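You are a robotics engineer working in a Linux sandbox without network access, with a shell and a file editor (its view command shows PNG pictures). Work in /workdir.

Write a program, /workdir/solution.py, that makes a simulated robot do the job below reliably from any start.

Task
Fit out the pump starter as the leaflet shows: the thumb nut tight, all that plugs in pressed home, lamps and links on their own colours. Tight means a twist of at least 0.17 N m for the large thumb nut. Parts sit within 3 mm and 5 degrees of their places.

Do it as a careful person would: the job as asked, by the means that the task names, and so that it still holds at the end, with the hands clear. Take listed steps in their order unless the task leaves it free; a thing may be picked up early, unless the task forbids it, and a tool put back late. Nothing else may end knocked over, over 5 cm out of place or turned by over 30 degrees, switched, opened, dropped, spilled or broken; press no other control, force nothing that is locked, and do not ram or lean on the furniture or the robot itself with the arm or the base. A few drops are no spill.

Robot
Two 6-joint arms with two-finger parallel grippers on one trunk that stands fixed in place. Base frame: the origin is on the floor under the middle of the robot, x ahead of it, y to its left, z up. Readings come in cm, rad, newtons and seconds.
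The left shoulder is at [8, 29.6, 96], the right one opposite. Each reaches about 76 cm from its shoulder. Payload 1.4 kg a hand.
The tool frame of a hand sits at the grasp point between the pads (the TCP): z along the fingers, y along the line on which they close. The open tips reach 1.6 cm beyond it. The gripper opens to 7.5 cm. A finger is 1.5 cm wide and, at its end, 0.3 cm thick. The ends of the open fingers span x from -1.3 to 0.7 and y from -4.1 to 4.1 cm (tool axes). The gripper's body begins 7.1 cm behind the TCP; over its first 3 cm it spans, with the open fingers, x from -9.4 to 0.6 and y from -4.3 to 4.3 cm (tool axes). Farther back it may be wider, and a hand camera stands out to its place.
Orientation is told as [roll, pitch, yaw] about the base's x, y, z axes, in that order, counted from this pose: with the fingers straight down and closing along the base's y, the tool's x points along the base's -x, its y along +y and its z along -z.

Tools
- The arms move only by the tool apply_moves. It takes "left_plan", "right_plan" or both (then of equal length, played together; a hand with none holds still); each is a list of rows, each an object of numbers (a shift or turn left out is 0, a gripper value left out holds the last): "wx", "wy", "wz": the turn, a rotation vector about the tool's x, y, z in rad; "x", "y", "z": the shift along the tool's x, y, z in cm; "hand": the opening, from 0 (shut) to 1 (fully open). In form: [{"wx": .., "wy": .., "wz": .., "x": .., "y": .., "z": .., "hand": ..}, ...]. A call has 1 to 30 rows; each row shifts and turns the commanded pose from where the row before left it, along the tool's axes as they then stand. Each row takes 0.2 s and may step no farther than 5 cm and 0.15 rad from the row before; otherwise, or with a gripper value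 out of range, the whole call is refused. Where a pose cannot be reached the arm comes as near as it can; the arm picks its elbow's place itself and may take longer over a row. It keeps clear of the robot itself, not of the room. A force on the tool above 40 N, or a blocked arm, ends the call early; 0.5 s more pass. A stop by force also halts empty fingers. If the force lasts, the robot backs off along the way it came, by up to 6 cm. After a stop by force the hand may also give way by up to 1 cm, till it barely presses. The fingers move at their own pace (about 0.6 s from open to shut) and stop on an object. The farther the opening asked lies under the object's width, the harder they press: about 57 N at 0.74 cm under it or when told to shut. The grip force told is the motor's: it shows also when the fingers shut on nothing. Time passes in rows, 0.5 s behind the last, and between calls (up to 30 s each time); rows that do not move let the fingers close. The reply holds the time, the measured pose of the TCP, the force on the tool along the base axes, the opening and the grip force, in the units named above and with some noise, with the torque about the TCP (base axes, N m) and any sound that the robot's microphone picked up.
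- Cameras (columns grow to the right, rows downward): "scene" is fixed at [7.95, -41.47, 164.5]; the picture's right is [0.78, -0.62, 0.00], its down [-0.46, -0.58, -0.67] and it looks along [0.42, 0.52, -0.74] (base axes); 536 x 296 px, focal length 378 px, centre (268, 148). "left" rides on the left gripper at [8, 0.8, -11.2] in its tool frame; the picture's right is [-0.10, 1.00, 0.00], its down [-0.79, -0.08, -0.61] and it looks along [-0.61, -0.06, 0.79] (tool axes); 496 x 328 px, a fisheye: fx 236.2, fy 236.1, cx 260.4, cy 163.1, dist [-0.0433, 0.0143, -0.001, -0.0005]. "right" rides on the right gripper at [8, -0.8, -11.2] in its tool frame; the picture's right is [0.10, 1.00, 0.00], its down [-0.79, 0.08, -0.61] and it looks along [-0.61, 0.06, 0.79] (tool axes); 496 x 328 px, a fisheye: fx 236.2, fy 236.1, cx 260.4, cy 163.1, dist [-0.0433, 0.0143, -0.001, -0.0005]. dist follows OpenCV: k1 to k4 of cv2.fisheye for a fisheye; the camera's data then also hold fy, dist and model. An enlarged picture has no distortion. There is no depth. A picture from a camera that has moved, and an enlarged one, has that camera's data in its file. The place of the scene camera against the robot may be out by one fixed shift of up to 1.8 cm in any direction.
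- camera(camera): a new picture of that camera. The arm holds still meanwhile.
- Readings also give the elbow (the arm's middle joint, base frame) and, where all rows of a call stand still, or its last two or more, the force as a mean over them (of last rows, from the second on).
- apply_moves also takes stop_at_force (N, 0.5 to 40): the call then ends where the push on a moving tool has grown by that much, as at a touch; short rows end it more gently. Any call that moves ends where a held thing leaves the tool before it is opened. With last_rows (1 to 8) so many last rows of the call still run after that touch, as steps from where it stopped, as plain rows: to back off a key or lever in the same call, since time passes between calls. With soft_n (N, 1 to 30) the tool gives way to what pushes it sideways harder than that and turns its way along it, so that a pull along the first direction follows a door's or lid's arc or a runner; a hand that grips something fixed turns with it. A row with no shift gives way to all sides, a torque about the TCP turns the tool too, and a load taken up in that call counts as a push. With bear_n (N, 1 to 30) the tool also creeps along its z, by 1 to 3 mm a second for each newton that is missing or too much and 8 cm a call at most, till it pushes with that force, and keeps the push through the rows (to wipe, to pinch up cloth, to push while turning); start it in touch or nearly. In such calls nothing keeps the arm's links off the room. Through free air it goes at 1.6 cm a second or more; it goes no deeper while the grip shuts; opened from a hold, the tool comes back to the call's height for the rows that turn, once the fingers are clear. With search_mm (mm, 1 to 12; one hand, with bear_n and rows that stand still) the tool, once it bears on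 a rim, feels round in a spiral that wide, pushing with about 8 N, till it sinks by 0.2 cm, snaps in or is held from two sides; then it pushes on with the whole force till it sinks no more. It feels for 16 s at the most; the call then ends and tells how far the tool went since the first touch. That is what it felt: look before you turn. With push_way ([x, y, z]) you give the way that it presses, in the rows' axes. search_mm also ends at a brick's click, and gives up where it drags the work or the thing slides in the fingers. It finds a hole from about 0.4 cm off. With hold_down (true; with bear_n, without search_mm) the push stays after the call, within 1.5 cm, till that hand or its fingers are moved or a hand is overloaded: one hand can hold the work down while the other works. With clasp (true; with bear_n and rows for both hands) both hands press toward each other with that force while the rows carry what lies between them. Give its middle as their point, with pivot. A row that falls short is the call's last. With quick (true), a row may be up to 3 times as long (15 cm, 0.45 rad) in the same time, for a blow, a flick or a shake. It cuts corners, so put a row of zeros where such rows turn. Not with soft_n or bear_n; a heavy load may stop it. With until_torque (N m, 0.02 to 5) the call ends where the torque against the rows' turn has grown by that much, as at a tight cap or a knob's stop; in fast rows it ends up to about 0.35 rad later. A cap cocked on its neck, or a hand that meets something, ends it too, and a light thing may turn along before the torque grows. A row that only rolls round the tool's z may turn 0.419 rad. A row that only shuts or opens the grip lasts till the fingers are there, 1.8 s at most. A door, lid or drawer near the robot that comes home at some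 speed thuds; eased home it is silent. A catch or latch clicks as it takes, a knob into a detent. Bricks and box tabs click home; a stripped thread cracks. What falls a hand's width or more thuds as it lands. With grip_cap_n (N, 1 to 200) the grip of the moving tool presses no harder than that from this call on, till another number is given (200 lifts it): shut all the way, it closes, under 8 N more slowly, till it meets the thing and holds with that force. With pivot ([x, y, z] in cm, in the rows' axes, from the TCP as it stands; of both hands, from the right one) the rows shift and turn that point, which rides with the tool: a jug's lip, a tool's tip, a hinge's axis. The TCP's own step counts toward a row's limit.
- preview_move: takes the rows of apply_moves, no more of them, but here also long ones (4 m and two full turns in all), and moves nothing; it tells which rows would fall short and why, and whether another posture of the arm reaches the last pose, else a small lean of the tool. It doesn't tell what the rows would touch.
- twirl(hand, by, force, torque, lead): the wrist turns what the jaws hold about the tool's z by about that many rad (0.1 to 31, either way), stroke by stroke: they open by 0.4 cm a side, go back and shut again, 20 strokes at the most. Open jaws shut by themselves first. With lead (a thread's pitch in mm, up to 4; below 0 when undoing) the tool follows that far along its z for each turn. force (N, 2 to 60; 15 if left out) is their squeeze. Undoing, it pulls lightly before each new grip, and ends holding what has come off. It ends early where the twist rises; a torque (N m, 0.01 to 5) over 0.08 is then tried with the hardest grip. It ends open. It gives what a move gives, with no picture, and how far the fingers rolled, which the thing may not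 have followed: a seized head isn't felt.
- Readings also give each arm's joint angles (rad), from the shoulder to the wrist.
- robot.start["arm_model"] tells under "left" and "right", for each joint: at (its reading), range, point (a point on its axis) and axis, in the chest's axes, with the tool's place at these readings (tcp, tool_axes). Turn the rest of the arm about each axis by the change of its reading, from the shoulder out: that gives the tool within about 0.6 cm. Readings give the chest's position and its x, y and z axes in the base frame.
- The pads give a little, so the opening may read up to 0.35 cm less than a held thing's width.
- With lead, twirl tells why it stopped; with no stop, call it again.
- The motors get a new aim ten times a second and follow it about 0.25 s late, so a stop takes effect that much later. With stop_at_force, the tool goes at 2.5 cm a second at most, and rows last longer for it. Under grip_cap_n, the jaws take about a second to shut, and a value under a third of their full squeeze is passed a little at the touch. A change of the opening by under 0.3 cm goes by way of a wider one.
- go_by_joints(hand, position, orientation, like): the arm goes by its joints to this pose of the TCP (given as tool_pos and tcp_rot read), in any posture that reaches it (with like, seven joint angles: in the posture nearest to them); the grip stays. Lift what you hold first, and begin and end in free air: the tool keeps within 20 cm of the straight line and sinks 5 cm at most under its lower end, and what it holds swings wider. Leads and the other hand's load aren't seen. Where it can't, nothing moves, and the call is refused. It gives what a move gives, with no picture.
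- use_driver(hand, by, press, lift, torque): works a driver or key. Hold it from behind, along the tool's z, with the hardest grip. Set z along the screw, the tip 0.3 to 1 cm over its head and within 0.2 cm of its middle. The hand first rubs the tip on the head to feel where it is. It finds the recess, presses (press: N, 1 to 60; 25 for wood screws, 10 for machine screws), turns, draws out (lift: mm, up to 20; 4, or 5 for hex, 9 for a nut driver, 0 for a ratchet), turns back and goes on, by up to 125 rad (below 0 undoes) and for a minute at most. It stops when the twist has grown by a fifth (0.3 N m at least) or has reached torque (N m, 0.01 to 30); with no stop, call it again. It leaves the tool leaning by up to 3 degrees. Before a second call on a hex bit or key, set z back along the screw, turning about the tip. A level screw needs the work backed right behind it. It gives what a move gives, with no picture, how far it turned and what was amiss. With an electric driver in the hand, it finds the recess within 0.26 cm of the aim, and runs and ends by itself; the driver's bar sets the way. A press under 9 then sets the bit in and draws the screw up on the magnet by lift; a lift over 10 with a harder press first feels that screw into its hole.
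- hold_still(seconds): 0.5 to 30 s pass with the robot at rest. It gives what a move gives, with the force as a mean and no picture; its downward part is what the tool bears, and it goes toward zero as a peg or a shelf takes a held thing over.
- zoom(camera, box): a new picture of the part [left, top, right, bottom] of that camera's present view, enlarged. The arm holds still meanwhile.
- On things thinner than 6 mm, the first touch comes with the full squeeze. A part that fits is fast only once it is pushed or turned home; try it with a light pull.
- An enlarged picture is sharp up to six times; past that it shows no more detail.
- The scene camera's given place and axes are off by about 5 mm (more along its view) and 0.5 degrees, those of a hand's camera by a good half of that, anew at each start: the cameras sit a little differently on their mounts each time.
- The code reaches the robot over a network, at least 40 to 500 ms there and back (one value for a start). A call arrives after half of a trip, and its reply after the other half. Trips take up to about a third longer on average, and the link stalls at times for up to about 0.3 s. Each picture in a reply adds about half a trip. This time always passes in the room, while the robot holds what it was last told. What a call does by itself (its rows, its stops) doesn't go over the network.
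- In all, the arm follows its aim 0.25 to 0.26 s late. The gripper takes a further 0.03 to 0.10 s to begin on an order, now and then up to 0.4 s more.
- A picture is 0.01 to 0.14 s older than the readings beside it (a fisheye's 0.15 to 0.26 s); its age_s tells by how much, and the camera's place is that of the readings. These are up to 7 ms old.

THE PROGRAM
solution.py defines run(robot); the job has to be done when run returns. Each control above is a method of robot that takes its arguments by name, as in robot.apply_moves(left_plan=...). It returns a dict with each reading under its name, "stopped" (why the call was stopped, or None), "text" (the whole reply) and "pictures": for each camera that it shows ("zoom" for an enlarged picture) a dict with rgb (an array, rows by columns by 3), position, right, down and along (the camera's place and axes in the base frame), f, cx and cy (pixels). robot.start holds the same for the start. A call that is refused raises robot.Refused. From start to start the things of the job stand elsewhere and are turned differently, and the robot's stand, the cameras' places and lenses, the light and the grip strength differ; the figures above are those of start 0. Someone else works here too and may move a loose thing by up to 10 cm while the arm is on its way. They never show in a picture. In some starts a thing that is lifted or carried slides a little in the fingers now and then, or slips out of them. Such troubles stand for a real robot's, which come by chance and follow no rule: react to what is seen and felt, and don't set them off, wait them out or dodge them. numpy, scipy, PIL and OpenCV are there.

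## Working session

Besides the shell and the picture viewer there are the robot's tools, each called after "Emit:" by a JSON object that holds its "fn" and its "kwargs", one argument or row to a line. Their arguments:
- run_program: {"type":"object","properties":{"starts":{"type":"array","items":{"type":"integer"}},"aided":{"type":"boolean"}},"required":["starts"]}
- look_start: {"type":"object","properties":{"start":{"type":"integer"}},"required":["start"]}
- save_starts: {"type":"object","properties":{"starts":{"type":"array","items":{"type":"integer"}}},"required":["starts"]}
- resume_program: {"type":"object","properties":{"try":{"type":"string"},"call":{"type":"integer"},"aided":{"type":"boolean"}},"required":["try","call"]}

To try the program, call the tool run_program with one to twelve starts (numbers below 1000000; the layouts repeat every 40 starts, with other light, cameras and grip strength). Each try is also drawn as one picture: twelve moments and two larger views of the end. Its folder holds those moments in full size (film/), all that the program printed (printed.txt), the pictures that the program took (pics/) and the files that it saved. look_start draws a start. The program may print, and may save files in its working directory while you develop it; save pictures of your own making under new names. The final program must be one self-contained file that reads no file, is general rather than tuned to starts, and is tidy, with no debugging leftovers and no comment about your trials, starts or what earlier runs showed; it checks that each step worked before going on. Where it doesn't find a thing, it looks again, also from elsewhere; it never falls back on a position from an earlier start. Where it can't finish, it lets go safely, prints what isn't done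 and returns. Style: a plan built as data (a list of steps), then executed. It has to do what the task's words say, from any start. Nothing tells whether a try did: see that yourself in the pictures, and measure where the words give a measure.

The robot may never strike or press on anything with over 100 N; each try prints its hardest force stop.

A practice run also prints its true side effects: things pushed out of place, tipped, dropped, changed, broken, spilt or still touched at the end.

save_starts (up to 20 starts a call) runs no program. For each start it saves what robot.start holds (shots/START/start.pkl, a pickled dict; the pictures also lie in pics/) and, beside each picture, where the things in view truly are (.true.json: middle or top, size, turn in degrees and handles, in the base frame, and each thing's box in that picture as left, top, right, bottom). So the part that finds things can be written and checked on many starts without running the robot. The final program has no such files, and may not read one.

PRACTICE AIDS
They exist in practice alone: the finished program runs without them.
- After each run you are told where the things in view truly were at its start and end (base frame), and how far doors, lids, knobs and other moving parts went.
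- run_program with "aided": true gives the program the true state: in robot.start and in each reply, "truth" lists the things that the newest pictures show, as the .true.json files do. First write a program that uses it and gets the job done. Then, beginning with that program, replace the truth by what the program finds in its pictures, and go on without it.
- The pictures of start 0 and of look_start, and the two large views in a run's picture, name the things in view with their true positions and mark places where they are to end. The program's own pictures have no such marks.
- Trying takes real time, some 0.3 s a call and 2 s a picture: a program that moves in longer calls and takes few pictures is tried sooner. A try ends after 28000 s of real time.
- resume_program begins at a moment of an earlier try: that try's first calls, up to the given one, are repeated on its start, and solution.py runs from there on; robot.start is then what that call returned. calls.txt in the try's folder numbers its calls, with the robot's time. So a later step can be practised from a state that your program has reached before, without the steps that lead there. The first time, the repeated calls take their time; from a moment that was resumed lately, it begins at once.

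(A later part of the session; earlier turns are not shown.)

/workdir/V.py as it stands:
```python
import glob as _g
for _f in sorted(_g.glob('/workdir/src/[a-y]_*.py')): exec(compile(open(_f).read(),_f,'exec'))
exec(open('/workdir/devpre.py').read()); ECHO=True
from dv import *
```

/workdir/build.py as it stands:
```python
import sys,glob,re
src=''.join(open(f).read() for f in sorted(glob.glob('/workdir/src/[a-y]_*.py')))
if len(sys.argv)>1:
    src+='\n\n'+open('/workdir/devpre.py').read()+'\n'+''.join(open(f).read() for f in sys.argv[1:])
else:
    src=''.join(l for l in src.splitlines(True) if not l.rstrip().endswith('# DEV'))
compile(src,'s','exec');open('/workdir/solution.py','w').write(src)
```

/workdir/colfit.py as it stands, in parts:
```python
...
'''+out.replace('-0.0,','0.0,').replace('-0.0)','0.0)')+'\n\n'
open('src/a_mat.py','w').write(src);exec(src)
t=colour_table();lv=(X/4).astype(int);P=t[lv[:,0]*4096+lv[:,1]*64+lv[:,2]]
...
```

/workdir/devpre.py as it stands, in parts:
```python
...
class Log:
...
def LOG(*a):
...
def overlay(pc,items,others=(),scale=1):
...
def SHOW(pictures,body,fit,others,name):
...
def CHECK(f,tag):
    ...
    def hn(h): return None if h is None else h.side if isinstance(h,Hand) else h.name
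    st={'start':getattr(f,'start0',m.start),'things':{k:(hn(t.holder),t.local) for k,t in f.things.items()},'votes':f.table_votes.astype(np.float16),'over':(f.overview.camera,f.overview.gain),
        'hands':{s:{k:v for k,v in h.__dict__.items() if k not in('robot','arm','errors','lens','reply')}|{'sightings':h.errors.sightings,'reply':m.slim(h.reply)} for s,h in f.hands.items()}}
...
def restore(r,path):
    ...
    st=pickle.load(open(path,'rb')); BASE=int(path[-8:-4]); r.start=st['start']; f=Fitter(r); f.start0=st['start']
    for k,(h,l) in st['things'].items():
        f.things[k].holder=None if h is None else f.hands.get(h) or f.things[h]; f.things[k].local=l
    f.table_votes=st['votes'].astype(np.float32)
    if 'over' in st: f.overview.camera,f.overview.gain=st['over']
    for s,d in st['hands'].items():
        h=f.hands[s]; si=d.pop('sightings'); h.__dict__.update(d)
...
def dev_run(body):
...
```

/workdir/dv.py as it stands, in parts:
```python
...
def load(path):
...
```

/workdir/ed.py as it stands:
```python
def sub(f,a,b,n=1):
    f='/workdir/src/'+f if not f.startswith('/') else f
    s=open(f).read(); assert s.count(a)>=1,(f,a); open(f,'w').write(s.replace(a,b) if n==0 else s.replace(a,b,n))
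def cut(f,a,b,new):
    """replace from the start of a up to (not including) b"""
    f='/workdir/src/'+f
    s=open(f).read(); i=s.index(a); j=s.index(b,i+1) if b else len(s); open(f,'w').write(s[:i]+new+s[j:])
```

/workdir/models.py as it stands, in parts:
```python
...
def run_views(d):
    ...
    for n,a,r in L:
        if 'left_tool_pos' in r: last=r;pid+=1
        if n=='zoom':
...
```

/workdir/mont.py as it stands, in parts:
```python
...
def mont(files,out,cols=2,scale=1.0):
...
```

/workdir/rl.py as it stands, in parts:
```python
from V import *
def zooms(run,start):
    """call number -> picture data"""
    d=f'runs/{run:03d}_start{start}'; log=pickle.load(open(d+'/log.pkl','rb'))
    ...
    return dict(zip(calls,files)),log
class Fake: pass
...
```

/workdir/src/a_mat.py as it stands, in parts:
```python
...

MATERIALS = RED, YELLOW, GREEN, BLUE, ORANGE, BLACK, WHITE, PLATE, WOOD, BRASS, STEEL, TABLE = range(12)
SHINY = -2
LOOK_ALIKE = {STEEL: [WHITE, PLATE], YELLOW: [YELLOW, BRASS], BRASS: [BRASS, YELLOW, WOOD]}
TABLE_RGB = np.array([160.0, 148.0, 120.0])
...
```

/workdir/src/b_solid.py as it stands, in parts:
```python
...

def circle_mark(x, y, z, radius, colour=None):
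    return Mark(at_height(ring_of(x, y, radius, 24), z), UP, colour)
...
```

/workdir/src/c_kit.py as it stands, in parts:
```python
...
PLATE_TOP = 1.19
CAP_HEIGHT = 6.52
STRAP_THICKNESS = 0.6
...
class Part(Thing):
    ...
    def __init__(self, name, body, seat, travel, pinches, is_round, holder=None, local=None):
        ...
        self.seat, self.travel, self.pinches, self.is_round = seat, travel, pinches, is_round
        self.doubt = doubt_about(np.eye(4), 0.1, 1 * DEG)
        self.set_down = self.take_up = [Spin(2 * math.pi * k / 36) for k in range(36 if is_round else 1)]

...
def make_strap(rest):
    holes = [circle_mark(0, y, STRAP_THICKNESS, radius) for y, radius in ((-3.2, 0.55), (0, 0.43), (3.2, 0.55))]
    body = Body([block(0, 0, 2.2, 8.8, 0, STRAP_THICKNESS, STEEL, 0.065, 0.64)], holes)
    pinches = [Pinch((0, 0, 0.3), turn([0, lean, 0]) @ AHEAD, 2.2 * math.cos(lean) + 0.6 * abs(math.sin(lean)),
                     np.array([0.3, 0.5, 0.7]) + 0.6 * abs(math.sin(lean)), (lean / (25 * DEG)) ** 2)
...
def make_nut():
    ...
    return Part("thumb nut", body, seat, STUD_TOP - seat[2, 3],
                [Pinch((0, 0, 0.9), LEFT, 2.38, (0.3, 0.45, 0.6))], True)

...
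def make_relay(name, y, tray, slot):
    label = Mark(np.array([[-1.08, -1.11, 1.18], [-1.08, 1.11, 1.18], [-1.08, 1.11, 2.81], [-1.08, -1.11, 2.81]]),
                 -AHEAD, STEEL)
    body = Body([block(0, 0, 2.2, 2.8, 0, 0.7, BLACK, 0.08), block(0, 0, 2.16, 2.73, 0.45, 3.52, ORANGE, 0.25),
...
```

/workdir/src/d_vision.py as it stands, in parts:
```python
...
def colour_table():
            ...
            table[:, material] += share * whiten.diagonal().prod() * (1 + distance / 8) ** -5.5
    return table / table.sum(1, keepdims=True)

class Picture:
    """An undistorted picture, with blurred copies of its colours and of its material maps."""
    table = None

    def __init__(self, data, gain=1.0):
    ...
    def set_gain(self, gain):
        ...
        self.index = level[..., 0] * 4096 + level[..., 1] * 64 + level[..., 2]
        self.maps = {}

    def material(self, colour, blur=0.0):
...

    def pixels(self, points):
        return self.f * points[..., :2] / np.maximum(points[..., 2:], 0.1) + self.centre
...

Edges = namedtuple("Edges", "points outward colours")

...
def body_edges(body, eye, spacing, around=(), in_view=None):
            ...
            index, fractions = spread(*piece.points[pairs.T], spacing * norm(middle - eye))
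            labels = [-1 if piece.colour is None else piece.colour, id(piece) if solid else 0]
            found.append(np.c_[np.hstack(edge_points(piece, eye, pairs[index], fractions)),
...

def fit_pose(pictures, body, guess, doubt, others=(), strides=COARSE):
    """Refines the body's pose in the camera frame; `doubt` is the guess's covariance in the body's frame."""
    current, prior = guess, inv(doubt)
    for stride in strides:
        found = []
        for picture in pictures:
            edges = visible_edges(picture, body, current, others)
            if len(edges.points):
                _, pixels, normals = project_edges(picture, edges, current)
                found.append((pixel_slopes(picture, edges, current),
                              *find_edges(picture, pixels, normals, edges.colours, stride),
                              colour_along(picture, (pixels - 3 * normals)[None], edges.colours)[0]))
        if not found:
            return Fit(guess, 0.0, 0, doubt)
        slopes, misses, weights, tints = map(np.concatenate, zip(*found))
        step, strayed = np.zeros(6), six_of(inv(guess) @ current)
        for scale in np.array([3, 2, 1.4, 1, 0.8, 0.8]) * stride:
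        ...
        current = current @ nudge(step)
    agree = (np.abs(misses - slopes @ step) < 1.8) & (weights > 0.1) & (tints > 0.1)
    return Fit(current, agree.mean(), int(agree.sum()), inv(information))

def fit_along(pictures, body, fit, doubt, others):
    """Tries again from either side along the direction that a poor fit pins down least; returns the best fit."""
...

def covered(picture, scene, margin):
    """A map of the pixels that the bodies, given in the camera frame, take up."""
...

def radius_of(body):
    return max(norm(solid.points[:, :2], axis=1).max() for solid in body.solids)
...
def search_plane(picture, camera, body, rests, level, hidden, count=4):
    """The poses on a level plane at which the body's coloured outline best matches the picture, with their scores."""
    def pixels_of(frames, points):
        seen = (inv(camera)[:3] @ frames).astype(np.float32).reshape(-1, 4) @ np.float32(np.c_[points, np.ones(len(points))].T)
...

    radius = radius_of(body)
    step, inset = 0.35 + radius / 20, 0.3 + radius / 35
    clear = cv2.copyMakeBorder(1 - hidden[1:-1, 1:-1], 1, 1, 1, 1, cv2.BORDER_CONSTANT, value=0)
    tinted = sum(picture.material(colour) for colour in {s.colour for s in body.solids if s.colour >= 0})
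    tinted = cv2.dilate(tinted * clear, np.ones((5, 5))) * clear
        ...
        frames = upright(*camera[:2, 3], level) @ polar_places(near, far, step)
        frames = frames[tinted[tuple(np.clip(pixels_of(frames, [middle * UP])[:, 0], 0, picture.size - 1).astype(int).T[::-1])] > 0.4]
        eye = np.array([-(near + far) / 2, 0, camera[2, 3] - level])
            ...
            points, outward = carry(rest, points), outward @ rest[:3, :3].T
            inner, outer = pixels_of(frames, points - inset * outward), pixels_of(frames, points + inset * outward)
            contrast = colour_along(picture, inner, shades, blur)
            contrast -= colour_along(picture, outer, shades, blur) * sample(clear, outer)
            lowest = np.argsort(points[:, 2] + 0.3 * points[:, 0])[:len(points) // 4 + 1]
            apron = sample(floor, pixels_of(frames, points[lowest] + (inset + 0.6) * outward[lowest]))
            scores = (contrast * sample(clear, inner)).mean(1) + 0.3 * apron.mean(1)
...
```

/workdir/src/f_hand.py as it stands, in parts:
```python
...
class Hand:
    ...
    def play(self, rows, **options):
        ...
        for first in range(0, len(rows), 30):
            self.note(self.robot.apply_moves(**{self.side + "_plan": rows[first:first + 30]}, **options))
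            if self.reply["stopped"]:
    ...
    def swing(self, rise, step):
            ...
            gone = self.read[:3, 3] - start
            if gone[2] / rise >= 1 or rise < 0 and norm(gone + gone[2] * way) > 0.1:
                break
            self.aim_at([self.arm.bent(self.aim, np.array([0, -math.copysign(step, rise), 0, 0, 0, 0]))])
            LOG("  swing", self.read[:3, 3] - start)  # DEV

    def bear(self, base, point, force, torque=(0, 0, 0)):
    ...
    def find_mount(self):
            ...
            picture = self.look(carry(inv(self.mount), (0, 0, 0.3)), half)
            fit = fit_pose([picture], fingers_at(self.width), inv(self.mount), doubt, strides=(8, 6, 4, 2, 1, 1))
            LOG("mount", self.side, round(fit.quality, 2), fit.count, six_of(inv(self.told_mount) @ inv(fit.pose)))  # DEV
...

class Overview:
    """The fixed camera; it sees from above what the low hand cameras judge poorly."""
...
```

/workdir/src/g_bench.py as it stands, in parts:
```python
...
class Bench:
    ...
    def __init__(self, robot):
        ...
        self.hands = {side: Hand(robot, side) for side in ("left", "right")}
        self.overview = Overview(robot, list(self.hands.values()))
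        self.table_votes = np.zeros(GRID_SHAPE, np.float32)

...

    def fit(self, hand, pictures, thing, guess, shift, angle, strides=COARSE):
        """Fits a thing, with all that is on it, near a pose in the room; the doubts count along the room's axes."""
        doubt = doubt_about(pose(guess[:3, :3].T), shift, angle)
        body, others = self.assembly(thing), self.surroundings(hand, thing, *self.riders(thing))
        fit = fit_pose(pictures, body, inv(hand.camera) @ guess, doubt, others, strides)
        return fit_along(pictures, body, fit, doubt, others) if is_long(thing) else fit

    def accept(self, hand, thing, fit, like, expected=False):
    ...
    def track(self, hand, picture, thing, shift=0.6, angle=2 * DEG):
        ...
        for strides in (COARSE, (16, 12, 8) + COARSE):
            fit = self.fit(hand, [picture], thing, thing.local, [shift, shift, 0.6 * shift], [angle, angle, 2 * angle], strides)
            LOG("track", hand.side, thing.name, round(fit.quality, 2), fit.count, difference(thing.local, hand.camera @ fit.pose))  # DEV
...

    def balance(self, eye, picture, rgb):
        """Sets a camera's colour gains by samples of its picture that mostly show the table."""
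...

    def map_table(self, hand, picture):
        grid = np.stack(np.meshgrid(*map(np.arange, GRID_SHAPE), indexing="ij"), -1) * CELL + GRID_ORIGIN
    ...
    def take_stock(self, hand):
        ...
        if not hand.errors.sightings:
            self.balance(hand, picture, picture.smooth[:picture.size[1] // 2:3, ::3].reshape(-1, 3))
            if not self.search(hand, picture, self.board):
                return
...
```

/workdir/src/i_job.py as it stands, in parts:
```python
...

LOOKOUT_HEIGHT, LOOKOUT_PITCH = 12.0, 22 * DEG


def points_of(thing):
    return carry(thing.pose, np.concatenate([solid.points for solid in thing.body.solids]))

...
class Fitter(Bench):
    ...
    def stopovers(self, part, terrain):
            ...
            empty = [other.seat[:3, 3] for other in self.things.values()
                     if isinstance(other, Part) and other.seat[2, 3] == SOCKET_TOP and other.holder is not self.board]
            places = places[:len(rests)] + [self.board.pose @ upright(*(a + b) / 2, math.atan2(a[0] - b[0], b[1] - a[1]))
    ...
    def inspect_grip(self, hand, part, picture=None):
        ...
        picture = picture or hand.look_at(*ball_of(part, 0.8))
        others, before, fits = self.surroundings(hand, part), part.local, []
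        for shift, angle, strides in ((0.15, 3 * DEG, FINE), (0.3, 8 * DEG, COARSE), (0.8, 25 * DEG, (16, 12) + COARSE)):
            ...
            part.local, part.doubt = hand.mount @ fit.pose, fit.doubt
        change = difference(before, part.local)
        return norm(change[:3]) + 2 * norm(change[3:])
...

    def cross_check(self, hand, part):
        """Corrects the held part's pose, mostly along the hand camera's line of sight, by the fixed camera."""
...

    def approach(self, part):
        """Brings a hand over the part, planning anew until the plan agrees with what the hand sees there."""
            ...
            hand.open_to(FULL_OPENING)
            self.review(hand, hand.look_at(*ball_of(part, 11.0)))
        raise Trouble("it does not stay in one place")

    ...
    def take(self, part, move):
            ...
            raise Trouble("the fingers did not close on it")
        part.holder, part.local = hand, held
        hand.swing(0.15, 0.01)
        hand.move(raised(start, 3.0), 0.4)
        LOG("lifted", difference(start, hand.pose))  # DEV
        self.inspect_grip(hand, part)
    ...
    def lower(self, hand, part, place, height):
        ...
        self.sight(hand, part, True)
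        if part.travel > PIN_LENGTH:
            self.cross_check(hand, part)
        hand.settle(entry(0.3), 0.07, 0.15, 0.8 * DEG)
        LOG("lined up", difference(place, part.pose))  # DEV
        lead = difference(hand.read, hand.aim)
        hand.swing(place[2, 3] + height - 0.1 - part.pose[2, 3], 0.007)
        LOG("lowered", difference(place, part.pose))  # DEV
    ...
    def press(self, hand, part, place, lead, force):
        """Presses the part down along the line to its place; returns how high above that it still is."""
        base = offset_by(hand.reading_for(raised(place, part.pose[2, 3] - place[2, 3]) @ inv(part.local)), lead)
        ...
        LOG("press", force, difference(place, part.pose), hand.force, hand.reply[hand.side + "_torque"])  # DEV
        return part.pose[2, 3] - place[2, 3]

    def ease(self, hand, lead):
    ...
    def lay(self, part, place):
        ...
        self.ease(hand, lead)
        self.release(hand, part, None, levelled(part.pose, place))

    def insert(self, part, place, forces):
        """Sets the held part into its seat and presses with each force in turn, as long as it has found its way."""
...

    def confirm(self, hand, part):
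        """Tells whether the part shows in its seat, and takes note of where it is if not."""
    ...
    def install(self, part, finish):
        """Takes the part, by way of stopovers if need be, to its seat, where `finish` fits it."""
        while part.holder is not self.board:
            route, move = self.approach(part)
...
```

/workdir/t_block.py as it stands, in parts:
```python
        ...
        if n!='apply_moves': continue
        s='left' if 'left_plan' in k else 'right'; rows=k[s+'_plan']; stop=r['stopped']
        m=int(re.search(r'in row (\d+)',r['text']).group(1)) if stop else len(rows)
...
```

```bash
cd /workdir; python - <<'E'
from ed import *
import re
# drop the fixed camera
cut('f_hand.py','class Overview','\0','') if False else None
s=open('src/f_hand.py').read(); open('src/f_hand.py','w').write(s[:s.index('class Overview')])
sub('g_bench.py','''        self.overview = Overview(robot, list(self.hands.values()))
''','')
cut('g_bench.py','    def balance','    def map_table','''    def balance(self, hand, picture):
        """Sets the hand's colour gains by the table, which fills most of the upper part of a lookout's picture."""
        rgb = picture.smooth[:picture.size[1] // 2:3, ::3].reshape(-1, 3)
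        features = colour_features(rgb) * [1, 1, 0.25]
        middle = np.median(features, 0)
        for _ in range(4):
            near = norm(features - middle, axis=1) < 0.08
            middle = np.median(features[near], 0) if near.any() else middle
        hand.gain = TABLE_RGB / np.median(rgb[near] if near.any() else rgb, 0)
        picture.set_gain(hand.gain)

''')
sub('g_bench.py',', picture.smooth[:picture.size[1] // 2:3, ::3].reshape(-1, 3))\n',')\n')
cut('i_job.py','    def cross_check','    def approach','')
sub('i_job.py','''        if part.travel > PIN_LENGTH:
            self.cross_check(hand, part)
''','')
sub('/workdir/devpre.py',"'over':(f.overview.camera,f.overview.gain),","")
sub('/workdir/devpre.py',"    if 'over' in st: f.overview.camera,f.overview.gain=st['over']\n","")
# colours
sub('a_mat.py','STEEL, TABLE = range(12)','GLARE, TABLE = range(12)')
sub('a_mat.py','LOOK_ALIKE = {STEEL: [WHITE, PLATE], YELLOW: [YELLOW, BRASS], BRASS: [BRASS, YELLOW, WOOD]}','LOOK_ALIKE = {WHITE: [WHITE, GLARE], YELLOW: [YELLOW, BRASS], BRASS: [BRASS, YELLOW, WOOD, GLARE]}')
sub('d_vision.py','''    return table / table.sum(1, keepdims=True)''','''    table[-1, GLARE] = 1e6
    return table / table.sum(1, keepdims=True)''')
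sub('d_vision.py','''        self.maps = {}
''','''        self.index[self.smooth[..., :2].min(2) > 246] = len(Picture.table) - 1
        self.maps = {}
''')
sub('c_kit.py','-AHEAD, STEEL)','-AHEAD, WHITE)')
sub('c_kit.py','''    holes = [circle_mark(0, y, STRAP_THICKNESS, radius) for y, radius in ((-3.2, 0.55), (0, 0.43), (3.2, 0.55))]
    body = Body([block(0, 0, 2.2, 8.8, 0, STRAP_THICKNESS, STEEL, 0.065, 0.64)], holes)
''','''    rim = block(0, 0, 2.13, 8.73, 0, 1, WHITE, 0.0, 0.6).points[:20, :2]
    face = [Mark(at_height(rim, STRAP_THICKNESS - 0.02), UP, WHITE)]
    face += [circle_mark(0, y, STRAP_THICKNESS, radius) for y, radius in ((-3.2, 0.55), (0, 0.43), (3.2, 0.55))]
    body = Body([block(0, 0, 2.2, 8.8, 0, STRAP_THICKNESS, SHINY, 0.065, 0.64)], face)
    body = joined(body, moved(Body([], face), pose(FINGERS_DOWN, STRAP_THICKNESS * UP)))
''')
sub('d_vision.py','for colour in {s.colour for s in body.solids if s.colour >= 0})','for colour in colours_of(body))')
sub('d_vision.py','def radius_of(','''def colours_of(body):
    return {piece.colour for piece in [*body.solids, *body.marks] if piece.colour >= 0}


def radius_of(''')
sub('b_solid.py','def circle_mark(x, y, z, radius, colour=None)','def circle_mark(x, y, z, radius, colour=SHINY)')
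sub('d_vision.py','labels = [-1 if piece.colour is None else piece.colour, id','labels = [piece.colour, id')
cut('d_vision.py','def fit_along','def covered','''def scatter_fit(picture, body, guess, doubt, others):
    """Tries thousands of poses spread as the doubt allows, and refines those whose edges match best."""
    edges = visible_edges(picture, body, guess, others)
    if len(edges.points) < 6:
        return Fit(guess, 0.0, 0, doubt)
    edges = Edges(*(field[::len(field) // 90 + 1] for field in edges))
    _, _, normals = project_edges(picture, edges, guess)
    directions = np.round(np.arctan2(normals[:, 1], normals[:, 0]) * Picture.WAYS / math.pi).astype(int) % Picture.WAYS
    root, random = np.linalg.cholesky(doubt), np.random.default_rng(0)
    chosen = np.zeros((1, 6))
    for width, reach in ((1.3, 6), (0.4, 4), (0.15, 2)):
        draws = np.repeat(chosen, 4000 // len(chosen), 0)
        draws += width * random.standard_normal(draws.shape)
        frames = guess @ offset_by(np.tile(np.eye(4), (len(draws), 1, 1)), draws @ root.T)
        pixels = pixels_of(picture, frames, edges.points)
        match = np.empty(pixels.shape[:2], np.float32)
        for way in np.unique(directions):
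            match[:, directions == way] = sample(picture.edge_map(way, reach), pixels[:, directions == way])
        match *= 0.4 + 0.6 * colour_along(picture, pixels - (reach + 1) * np.float32(normals), edges.colours, 1.5)
        order = np.argsort(0.004 * (draws ** 2).sum(1) - match.mean(1))[:200]
        distinct = []
        for index in order:
            if len(distinct) < 20 and all(np.abs(pixels[index] - pixels[other]).max() > 1.5 * reach for other in distinct):
                distinct.append(index)
        chosen = draws[distinct]
    fits = [fit_pose([picture], body, guess, doubt, others, (1, 1), start) for start in frames[distinct[:3]]]
    return max(fits, key=lambda fit: fit.quality)


def fit_surely(picture, body, guess, doubt, others, strides=COARSE):
    """The plain fit if that is good, else the better of it and a scattered search."""
    fit = fit_pose([picture], body, guess, doubt, others, strides)
    if fit.quality > 0.78:
        return fit
    other = scatter_fit(picture, body, guess, doubt, others)
    return other if other.quality > fit.quality + 0.02 else fit


''')
sub('d_vision.py','others=(), strides=COARSE):\n    """Refines','others=(), strides=COARSE, start=None):\n    """Refines')
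sub('d_vision.py','current, prior = guess, inv(doubt)','current, prior = guess if start is None else start, inv(doubt)')
sub('d_vision.py','''    table = None
''','''    WAYS = 6
    table = None
''')
sub('d_vision.py','''    def pixels(self, points):''','''    def edge_map(self, way, reach):
        """How clear an edge, lying across one of the WAYS, comes within so many pixels of each place."""
        if "edges" not in self.maps:
            shade = np.sqrt(self.smooth + 10)
            slopes = np.stack([cv2.Sobel(shade, -1, *order, scale=0.25) for order in ((1, 0), (0, 1))], -1)
            angles = np.arange(self.WAYS) * math.pi / self.WAYS
            across = norm(slopes @ np.float32([np.cos(angles), np.sin(angles)]), axis=2)
            self.maps["edges"] = across / (across + 0.6) * (across / (across.max(2, keepdims=True) + 1e-6)) ** 4
        near = cv2.dilate(np.ascontiguousarray(self.maps["edges"][..., way]), np.ones((reach + 1, reach + 1)))
        return cv2.GaussianBlur(near, (0, 0), reach / 2)

    def pixels(self, points):''')
cut('d_vision.py','    def pixels_of(frames, points):','    radius = radius_of','')
sub('d_vision.py','pixels_of(frames, [middle','pixels_of(picture, cam_room @ frames, [middle')
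sub('d_vision.py','''            inner, outer = pixels_of(frames, points - inset * outward), pixels_of(frames, points + inset * outward)
''','''            inner, outer = (pixels_of(picture, cam_room @ frames, points + side * outward) for side in (-inset, inset))
''')
sub('d_vision.py','pixels_of(frames, points[lowest]','pixels_of(picture, cam_room @ frames, points[lowest]')
sub('d_vision.py','    radius = radius_of(body)\n','    radius, cam_room = radius_of(body), inv(camera)\n')
sub('d_vision.py','Edges = namedtuple','''def pixels_of(picture, frames, points):
    """Where the points show for each of a stack of poses in the camera frame."""
    seen = np.float32(frames[:, :3]).reshape(-1, 4) @ np.float32(np.c_[points, np.ones(len(points))].T)
    x, y, z = seen.reshape(len(frames), 3, -1).transpose(1, 0, 2)
    scale = picture.f / np.maximum(z, 0.1)
    return np.dstack([x * scale + float(picture.centre[0]), y * scale + float(picture.centre[1])])


Edges = namedtuple''')
sub('g_bench.py','''        body, others = self.assembly(thing), self.surroundings(hand, thing, *self.riders(thing))
        fit = fit_pose(pictures, body, inv(hand.camera) @ guess, doubt, others, strides)
        return fit_along(pictures, body, fit, doubt, others) if is_long(thing) else fit
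''','''        return fit_surely(picture, self.assembly(thing), inv(hand.camera) @ guess, doubt,
                          self.surroundings(hand, thing, *self.riders(thing)), strides)
''')
sub('g_bench.py','def fit(self, hand, pictures, thing','def fit(self, hand, picture, thing')
for f in ('g_bench.py','i_job.py'): sub(f,'self.fit(hand, [picture]','self.fit(hand, picture',0)
# one picture per fit
cut('d_vision.py','        found = []\n        for picture in pictures:','        step, strayed','''        edges = visible_edges(picture, body, current, others)
        if not len(edges.points):
            return Fit(guess, 0.0, 0, doubt)
        _, pixels, normals = project_edges(picture, edges, current)
        slopes = pixel_slopes(picture, edges, current)
        misses, weights = find_edges(picture, pixels, normals, edges.colours, stride)
''')
sub('d_vision.py','''    agree = (np.abs''','''    tints = colour_along(picture, (pixels - 3 * normals)[None], edges.colours)[0]
    agree = (np.abs''')
sub('d_vision.py','def fit_pose(pictures,','def fit_pose(picture,')
for f in ('d_vision.py','f_hand.py','i_job.py'): sub(f,'fit_pose([picture]','fit_pose(picture',0)
cut('i_job.py','        others, before, fits =','        change = difference(before','''        others, before = self.surroundings(hand, part), part.local
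        guess, tool = inv(hand.mount) @ before, inv(before)
        doubt = part.doubt + doubt_about(tool, [0.02, 0.01, 0.02], np.array([0.1, 0.3, 0.1]) * DEG)
        fits = [fit_surely(picture, part.body, guess, doubt, others, FINE)]
        for shift, angle in ((0.25, 6 * DEG), (0.6, 20 * DEG)):
            if max(fit.quality for fit in fits) < 0.7:
                wider = doubt + doubt_about(tool, [shift, 0.05, shift], [1 * DEG, angle, 1 * DEG])
                fits.append(fit_surely(picture, part.body, guess, wider, others))
        fit = max(enumerate(fits), key=lambda item: item[1].quality - 0.08 * item[0])[1]
        LOG("grip", part.name, np.array([f.quality for f in fits]).round(2), fit.count, difference(before, hand.mount @ fit.pose))  # DEV
        SHOW([picture], part.body, fit, others, "grip")  # DEV
        if fit.quality > 0.4:
            part.local, part.doubt = hand.mount @ fit.pose, fit.doubt
''')
E
cat > t5.py <<'E'
from rl import *
import types
ims=[]
def replay(run,start,n0):
    Z,log=zooms(run,start); f=state(run,start,n0); s=f.things['strap']; h=f.hands['left']; place=s.local
    s.holder,s.local=f.board,inv(f.board.pose)@place; held=False; k=0
    for n in range(n0+1,len(log)):
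        if log[n][0]=='apply_moves' and log[n][1].get('left_plan',[{}])[0].get('hand')==0 and not held:
            h.note(log[n-1][2]); loc=inv(h.pose)@s.pose; s.holder,s.local=h,loc; held=True; s.doubt=doubt_about(np.eye(4),.2,2*DEG)
        if log[n][0]!='zoom' or log[n][1]['camera']!='left': continue
        h.note(log[n][2] if 'left_tool_pos' in log[n][2] else log[n-1][2]); pc=Picture(load(Z[n]),h.gain); t=time.time()
        if not held:
            f.track(h,pc,f.board); f.locate(h,pc,s)
        else: f.inspect_grip(h,s,pc); k+=1
        if not held or k in(1,4): ims.append(overlay(pc,[(s.body,inv(h.camera)@s.pose)],f.surroundings(h,s)))
        if k>=5: break
for a in [(15,4,237),(16,3,195),(16,7,241),(16,11,198)]:
    n0=[int(x[-8:-4]) for x in sorted(glob.glob(f'runs/{a[0]:03d}_start{a[1]}/state*')) if abs(int(x[-8:-4])-a[2])<4][0]; print(a); replay(a[0],a[1],n0)
mont(ims,'v/a.png',4,.7)
E
OMP_NUM_THREADS=1 python t5.py | grep -v "left board" | sed -E 's/ +/ /g' | cut -c1-120
```

```text
(15, 4, 237)
locate strap 0.96 80 [-0.036 0.253 -0.013 -0.004 -0.001 -0.007]
locate strap 0.93 167 [-0.043 0.066 0.03 -0.001 -0.007 0.005]
grip strap [0.4 0.38 0.35] 121 [-0.154 0.456 0.117 0.02 0.051 -0.035]
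grip strap [0.44 0.43 0.76] 39 [-0.552 -0.022 -1.69 -0.012 0.342 -0.008]
grip strap [0.65 0.71] 33 [-0.032 -0.026 0.026 -0.003 0.001 -0.004]Traceback (most recent call last):
  File "/workdir/t5.py", line 18, in <module>
    n0=[int(x[-8:-4]) for x in sorted(glob.glob(f'runs/{a[0]:03d}_start{a[1]}/state*')) if abs(int(x[-8:-4])-a[2])<4][0]; print(a); replay(a[0],a[1],n0)
                                                                                                                                    ~~~~~~^^^^^^^^^^^^^^
  File "/workdir/t5.py", line 11, in replay
    h.note(log[n][2] if 'left_tool_pos' in log[n][2] else log[n-1][2]); pc=Picture(load(Z[n]),h.gain); t=time.time()
    ~~~~~~^^^^^^^^^^^^^^^^^^^^^^^^^^^^^^^^^^^^^^^^^^^^^^^^^^^^^^^^^^^^
  File "/workdir/src/f_hand.py", line 27, in note
    self.read, self.width = read_pose(reply, self.side), reply[self.side + "_width"]
                            ~~~~~~~~~^^^^^^^^^^^^^^^^^^
  File "/workdir/src/e_arm.py", line 4, in read_pose
    return pose(Rotation.from_euler("xyz", reply[side + "_tcp_rot"]).as_matrix() @ FINGERS_DOWN,
                                           ~~~~~^^^^^^^^^^^^^^^^^^^
KeyError: 'left_tcp_rot'
```

View /workdir/v/a.png

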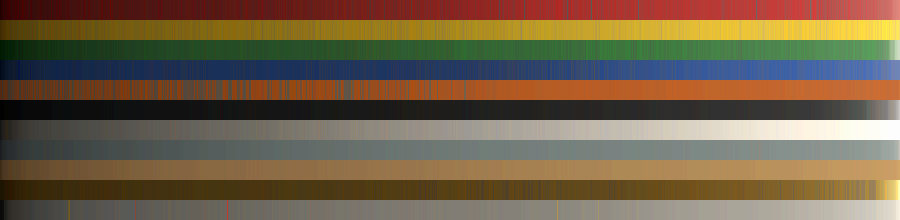

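```bash
cd /workdir; python - <<'E'
from ed import *
sub('/workdir/t5.py',"h.note(log[n][2] if 'left_tool_pos' in log[n][2] else log[n-1][2])","h.note([l[2] for l in log[:n] if 'left_tool_pos' in l[2]][-1])")
sub('/workdir/t5.py',"loc=inv(h.pose)@s.pose;","loc=inv(h.pose)@s.pose; loc[1,3]-=carry(loc,(0,0,.3))[1];")
E
OMP_NUM_THREADS=1 python t5.py | grep -v "left board" | sed -E 's/ +/ /g' | cut -c1-120
```

```text
(15, 4, 237)
locate strap 0.96 80 [-0.036 0.253 -0.013 -0.004 -0.001 -0.007]
locate strap 0.93 167 [-0.043 0.066 0.03 -0.001 -0.007 0.005]
grip strap [0.3 0.28 0.3 ] 86 [ 0.041 0.028 -0.006 -0.007 0.001 0.009]
grip strap [0.46 0.5 0.57] 58 [-0.142 0.049 -0.119 -0.015 -0.02 -0.029]
grip strap [0.47 0.41 0.61] 59 [ 0.003 0.002 -0.007 -0.003 -0. -0.001]
grip strap [0.28 0.32 0.47] 59 [-0.153 0.013 -1.932 -0.016 0.436 0.007]
grip strap [0.52 0.53 0.6 ] 28 [ 0.003 0. 0.002 -0. -0. 0. ]
(16, 3, 195)
locate strap 0.92 76 [ 0.166 0.035 0.011 -0.002 0. -0.006]
locate strap 0.95 171 [ 0.023 0.011 -0.005 -0.002 0.005 0. ]
grip strap [0.92] 270 [-0.165 -0.006 -0.226 0.005 -0.025 -0.005]
grip strap [0.83] 98 [ 0.002 0.002 0.001 0. 0.001 -0. ]
grip strap [0.77] 99 [-0.002 0.004 -0. 0. 0.001 -0. ]
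grip strap [0.73] 95 [ 0.001 0.003 -0.002 0.001 0.001 -0. ]
grip strap [0.71] 206 [ 0.004 -0.007 -0.009 0.002 -0. -0.001]
(16, 7, 241)
locate strap 0.91 77 [ 0.198 0.005 0.015 -0.002 0.001 -0.012]
locate strap 0.93 168 [ 0.013 0.008 -0.001 -0.006 0.005 -0. ]
grip strap [0.88] 249 [-0.065 -0.015 -0.085 0.04 0.003 0.004]
grip strap [0.75] 90 [ 0.003 0.003 0. 0. 0.001 -0. ]
grip strap [0.71] 86 [-0.001 0.005 0.003 0. 0. 0. ]
grip strap [0.79] 224 [-0.002 0.001 0.005 0.001 -0.001 -0. ]
grip strap [0.84] 102 [-0. 0.002 -0.002 0.001 -0. -0. ]
(16, 11, 198)
locate strap 0.94 77 [-0.068 0.102 0.005 -0.002 -0.001 0.004]
locate strap 0.84 156 [-0.013 0.063 0.019 0.001 -0. 0.003]
```

View /workdir/v/a.png

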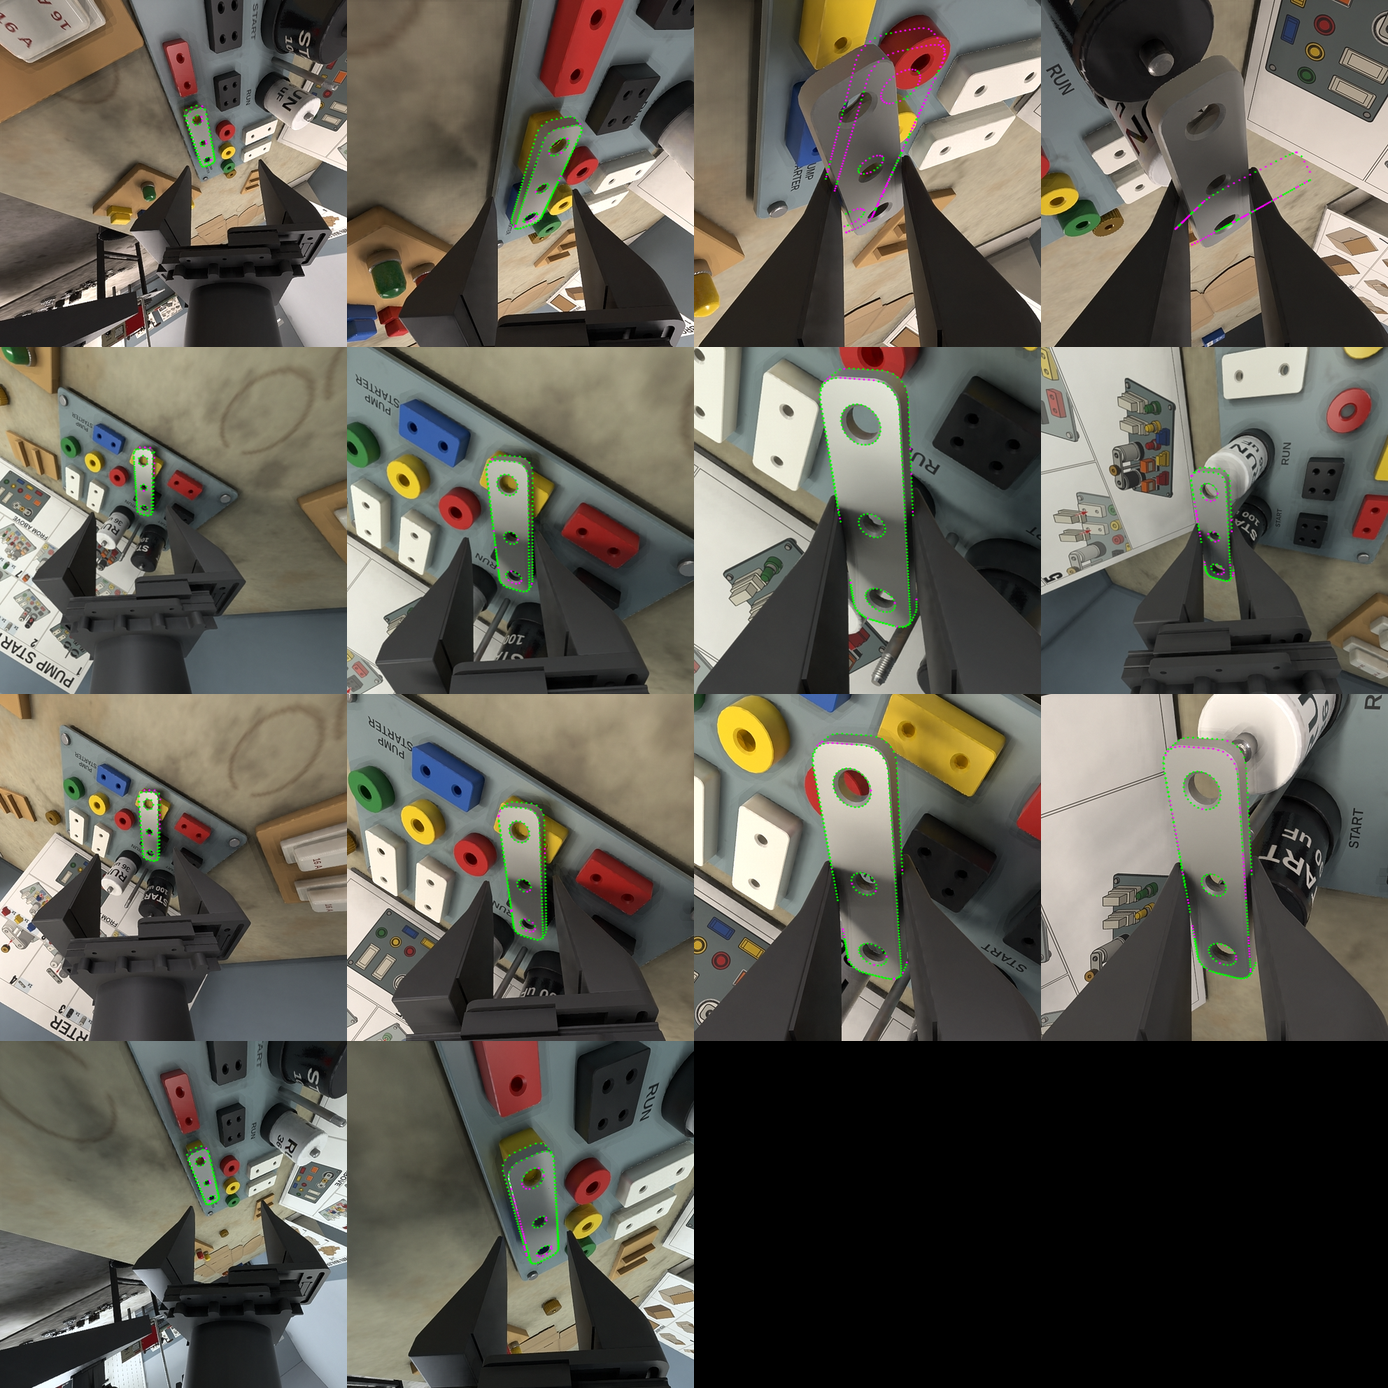

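```bash
cd /workdir; cat > t6.py <<'E'
from rl import *
f=state(16,7,365); h=f.hands['left']; p=f.things['thumb nut']; print(h.arm.ranges.round(2).tolist()); 
L=inv(p.local); print('held tilt',np.degrees(np.arccos(-L[2,2])),L[:3,3])
seat=f.board.pose@p.seat; g=grasps_of(p); ter=f.terrain(p); A=np.arange(-120,121,10)
for T,c in zip(g.tools,g.costs):
    t=np.degrees(np.arctan2(T[0,2],-T[2,2]))
    if c<.01 and 30<abs(t)<75:
        tools=np.array([seat@upright(0,0,0,a*DEG+(0 if t>0 else math.pi))@T for a in A]); s=strain(h,tools); cl=ter.clearance(tools,4.5); cu=ter.clearance(raised(tools,0),2.4)
        if np.isfinite(s).any(): print(round(t),' '.join(f'{a}:{x:.1f}' for a,x in zip(A,s) if x<4),'| clear',cl[np.isfinite(s)].min().round(2))
E
OMP_NUM_THREADS=1 python t6.py; ls runs/016_start7/state*| tail -1
```

```text
[[-2.58, 3.02], [-1.54, 2.06], [0.03, 3.05], [-1.54, 1.54], [0.03, 3.11], [-2.06, 2.06]]
held tilt 61.44265064418764 [-1.103 -0.06   1.458]
70 -80:2.2 -70:0.1 -60:0.0 -50:0.0 -40:0.0 -30:0.0 -20:0.0 -10:0.0 0:0.0 10:0.0 20:0.0 30:0.0 40:0.3 | clear -0.19
65 -70:0.2 -60:0.0 -50:0.0 -40:0.0 -30:0.0 -20:0.0 -10:0.0 0:0.0 10:0.0 20:0.0 30:0.0 40:0.5 | clear 0.23
60 -70:0.5 -60:0.1 -50:0.0 -40:0.0 -30:0.0 -20:0.0 -10:0.0 0:0.0 10:0.0 20:0.0 30:0.1 40:1.0 | clear 0.21
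55 -70:1.0 -60:0.1 -50:0.0 -40:0.0 -30:0.0 -20:0.0 -10:0.0 0:0.0 10:0.0 20:0.0 30:0.2 40:2.2 | clear 0.19
50 -70:2.5 -60:0.4 -50:0.1 -40:0.0 -30:0.0 -20:0.0 -10:0.0 0:0.0 10:0.0 20:0.1 30:0.7 | clear 0.18
45 -60:1.2 -50:0.3 -40:0.1 -30:0.1 -20:0.0 -10:0.0 0:0.1 10:0.2 20:0.5 30:1.9 | clear 0.17
40 -60:3.6 -50:1.1 -40:0.5 -30:0.3 -20:0.2 -10:0.2 0:0.3 10:0.6 20:1.7 | clear 0.17
35 -40:2.2 -30:1.4 -20:1.1 -10:1.2 0:1.6 10:2.8 | clear 0.17
-65  | clear 0.19
runs/016_start7/state_0365.pkl
```

```bash
cd /workdir; python - <<'E'
from ed import *
sub('c_kit.py','CAP_HEIGHT = 6.52','CAP_HEIGHT = 6.6')
sub('c_kit.py','[Pinch((0, 0, 0.9), LEFT, 2.38, (0.3, 0.45, 0.6))]','[Pinch((0, 0, 1.05), LEFT, 2.38, (0.3, 0.45))]')
sub('c_kit.py','''        self.doubt = doubt_about(np.eye(4), 0.1, 1 * DEG)
''','''        self.doubt, self.home = doubt_about(np.eye(4), 0.1, 1 * DEG), False
''')
sub('i_job.py','other.holder is not self.board]','not other.home]')
sub('i_job.py','''        if fit.quality > 0.4:
            part.local, part.doubt''','''        if fit.quality > (0.35 if fit is fits[0] else 0.6):
            part.local, part.doubt''')
sub('i_job.py','''            self.review(hand, hand.look_at(*ball_of(part, 11.0)))
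''','''            picture = hand.look_at(*ball_of(part, 11.0))
            self.review(hand, picture)
            if part.holder is not None and part.pose is not None:
                self.locate(hand, picture, part)
''')
sub('i_job.py','''        part.holder, part.local = hand, held
''','''        part.holder, part.local = hand, held
        loose = 3 if is_long(part) else 1
        part.doubt = doubt_about(inv(held), 0.08 * loose, 0.7 * DEG * loose)
''')
sub('i_job.py','''        self.release(hand, part, None, levelled(part.pose, place))
''','''        rests = levelled(part.pose, place)
        if (np.abs(carry(inv(self.board.pose), rests[:3, 3])[:2]) < self.board.body.solids[0].points[:, :2].max(0)).all():
            self.release(hand, part, self.board, inv(self.board.pose) @ rests)
        else:
            self.release(hand, part, None, rests)
''')
cut('i_job.py','    def insert','    def confirm','''    def aims_round(self, hand, place):
        """The place, then places beside it, mostly along the line of sight, where the camera judges worst."""
        sight = unit((hand.camera - place)[:3, 3] * [1, 1, 0])
        return [pose(place=along * sight + across * np.cross(UP, sight)) @ place for along, across in NEAR_MISSES]

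    def insert(self, part, place, forces, deep_enough):
        """Sets the held part into its seat, and presses with each force in turn as long as it finds its way."""
        hand = part.holder
        for aim in self.aims_round(hand, place):
            lead = self.lower(hand, part, aim, part.travel - 0.05)
            for force in forces:
                aside, height = self.press(hand, part, aim, lead, force)
                blocked = height > part.travel - 0.35 and (aside > 0.45 or force > 7 and height > part.travel - 0.15)
                if blocked or aside > 0.9 or height < deep_enough - 0.35 - GIVE * force or "snap" in hand.reply["text"]:
                    break
            self.ease(hand, lead)
            self.sight(hand, part)
            error = difference(place, part.pose)
            LOG("at", error)  # DEV
            if error[2] < deep_enough and norm(error[:2]) < 0.9:
                part.home = True
                return self.release(hand, part, self.board, part.seat)
            hand.swing(0.2, 0.01)
            hand.move(raised(hand.pose, max(part.travel + 0.6 - error[2], 0.2)), 0.4)
        raise Trouble("it does not go into its place")

    def stand(self, part, place):
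        self.insert(part, place, (1.5, 3, 5, 7.5, 10), 0.8)

    def plug(self, part, place):
        self.insert(part, place, (2, 4, 8, 12, 16, 20, 25, 30), 0.3)

''')
sub('i_job.py','''returns how high above that it still is."""''','''returns how far aside and how high it still is."""''')
sub('i_job.py','''        return part.pose[2, 3] - place[2, 3]
''','''        error = difference(place, part.pose)
        return norm(error[:2]), error[2]
''')
sub('i_job.py','''LOOKOUT_HEIGHT, LOOKOUT_PITCH = 12.0, 22 * DEG
''','''LOOKOUT_HEIGHT, LOOKOUT_PITCH = 12.0, 22 * DEG
GIVE = 0.045
NEAR_MISSES = [(0, 0), (-0.17, 0), (0.17, 0), (0, 0), (-0.1, 0.13), (0.1, -0.13), (-0.32, 0), (0.32, 0),
               (-0.1, -0.13), (0.1, 0.13)]
''')
sub('i_job.py','while part.holder is not self.board:','while not part.home:')
sub('i_job.py','hand.swing(place[2, 3] + height - 0.1 - part.pose[2, 3], 0.007)','hand.swing(place[2, 3] + height - 0.12 - part.pose[2, 3], 0.007)')
sub('f_hand.py','''            if gone[2] / rise >= 1 or rise < 0 and norm(gone + gone[2] * way) > 0.1:
                break
''','''            if gone[2] / rise >= 1 or rise < 0 and (gone + gone[2] * way)[:2] @ unit(start - self.arm.base)[:2] > 0.12:
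                break
''')
sub('f_hand.py','''            LOG("  swing", self.read[:3, 3] - start)  # DEV
''','')
sub('/workdir/devpre.py',"(hn(t.holder),t.local) for","(hn(t.holder),t.local,getattr(t,'doubt',None),getattr(t,'home',False)) for")
sub('/workdir/devpre.py',"for k,(h,l) in st['things'].items():\n","for k,(h,l,*more) in st['things'].items():\n        f.things[k].doubt,f.things[k].home=more or (doubt_about(np.eye(4),.1,DEG),h=='board')\n        if h=='board' and f.things[k].home: l=f.things[k].seat\n")
E
cat > x3.py <<'E'
def body(r):
    f=restore(r,'/workdir/runs/016_start7/state_0365.pkl'); p=f.things['thumb nut']; h=p.holder
    seat=f.board.pose@p.seat; rad=math.atan2(*(seat[:3,3]-h.arm.base)[[1,0]])
    z=inv(p.local)[:3,2]; own=math.atan2(z[1],z[0])
    at=lambda a:seat@upright(0,0,0,rad+a*DEG-own)
    f.travel(h,raised(at(45),p.travel+1.5)@inv(p.local)); f.sight(h,p)
    lead=f.lower(h,p,at(45),p.travel-.1)
    for F in (1.5,3,4.5,6): f.press(h,p,at(45),lead,F)
    f.sight(h,p); LOG('at',difference(seat,p.pose)[:3]); h.look_at(p.pose[:3,3],2.5); CHECK(f,'on')
    ht=p.pose[2,3]-seat[2,3]+.15
    for a in range(30,-46,-15):
        base=offset_by(h.reading_for(raised(at(a),ht)@inv(p.local)),lead)
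        h.aim_at([h.arm.bent(base,h.arm.give(base,(base@p.local)[:3,3],-4*UP))])
        LOG('turn',a,difference(at(a),p.pose),h.force,h.reply['left_torque'])
    f.ease(h,lead); f.sight(h,p); LOG('at',difference(seat,p.pose)[:3]); h.look_at(p.pose[:3,3],2.5); CHECK(f,'turned')
    for F in (-2,-4,-6): f.press(h,p,at(-45),lead,F)
    f.sight(h,p); LOG('at',difference(seat,p.pose)[:3]); h.look_at(p.pose[:3,3],2.5)
run=dev_run(body)
E
python build.py x3.py
```

```text
(no output)
```

Emit:
{"fn": "resume_program", "kwargs": {
  "try": "016_start7",
  "call": 365
}}

```text
start 7: the program ran to its end; ended at 520 s after 37 calls; force stops 0; side effects: ps nut is still touched; picture: runs/017_start7/film.png
truly, at the start (base frame, cm): start capacitor middle [64.1, 33.6, 77.6], turned -103.0 degrees; run capacitor middle [62.0, 22.5, 77.6], turned -64.0 degrees; capacitor strap middle [70.0, -17.3, 76.0], turned -77.0 degrees; fuse carrier middle [52.1, 28.7, 76.5], turned -117.0 degrees; plug-in relay middle [45.1, 32.2, 76.7], turned -117.0 degrees; fuse carrier middle [49.6, 23.7, 76.5], turned -117.0 degrees; plug-in relay middle [42.6, 27.2, 76.7], turned -117.0 degrees; red pilot lamp middle [51.7, -15.4, 76.3], turned -95.0 degrees; red link plug middle [45.3, -19.5, 76.2], turned -95.0 degrees; yellow pilot lamp middle [51.3, -19.8, 76.3], turned -95.0 degrees; yellow link plug middle [46.1, -10.4, 76.2], turned -95.0 degrees; green pilot lamp middle [52.0, -11.1, 76.3], turned -95.0 degrees; blue link plug middle [45.7, -14.9, 76.2], turned -95.0 degrees; large thumb nut middle [66.8, -6.7, 74.7], turned -70.0 degrees; fuse block middle [47.6, 27.8, 74.7], turned -117.0 degrees; lamp block middle [48.7, -15.2, 74.7], turned -95.0 degrees
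truly, at the end (base frame, cm): start capacitor middle [65.1, 15.8, 78.8], turned -153.0 degrees; run capacitor middle [65.1, 9.4, 78.8], turned -157.0 degrees; capacitor strap middle [65.1, 12.6, 82.1], turned -90.0 degrees; fuse carrier middle [52.1, 28.7, 76.5], turned -117.0 degrees; plug-in relay middle [45.1, 32.2, 76.7], turned -117.0 degrees; fuse carrier middle [49.6, 23.7, 76.5], turned -117.0 degrees; plug-in relay middle [42.6, 27.2, 76.7], turned -117.0 degrees; red pilot lamp middle [51.7, -15.4, 76.3], turned -95.0 degrees; red link plug middle [45.3, -19.5, 76.2], turned -95.0 degrees; yellow pilot lamp middle [51.3, -19.8, 76.3], turned -95.0 degrees; yellow link plug middle [46.1, -10.4, 76.2], turned -95.0 degrees; green pilot lamp middle [52.0, -11.1, 76.3], turned -95.0 degrees; blue link plug middle [45.7, -14.9, 76.2], turned -95.0 degrees; large thumb nut middle [65.1, 12.6, 83.7], turned -115.0 degrees; pump starter leaflet middle [81.4, 13.4, 87.3], turned -93.0 degrees; fuse block middle [47.6, 27.8, 74.7], turned -117.0 degrees
truly, parts that move: brown mailer left front ear turns from 90 (shut) to 0 (open) degrees: -0 at the start, -0 to -0 on the way, -0 at the end; brown mailer left inner wall turns from 90 (shut) to 0 (open) degrees: 0 at the start, 0 to 0 on the way, 0 at the end
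```

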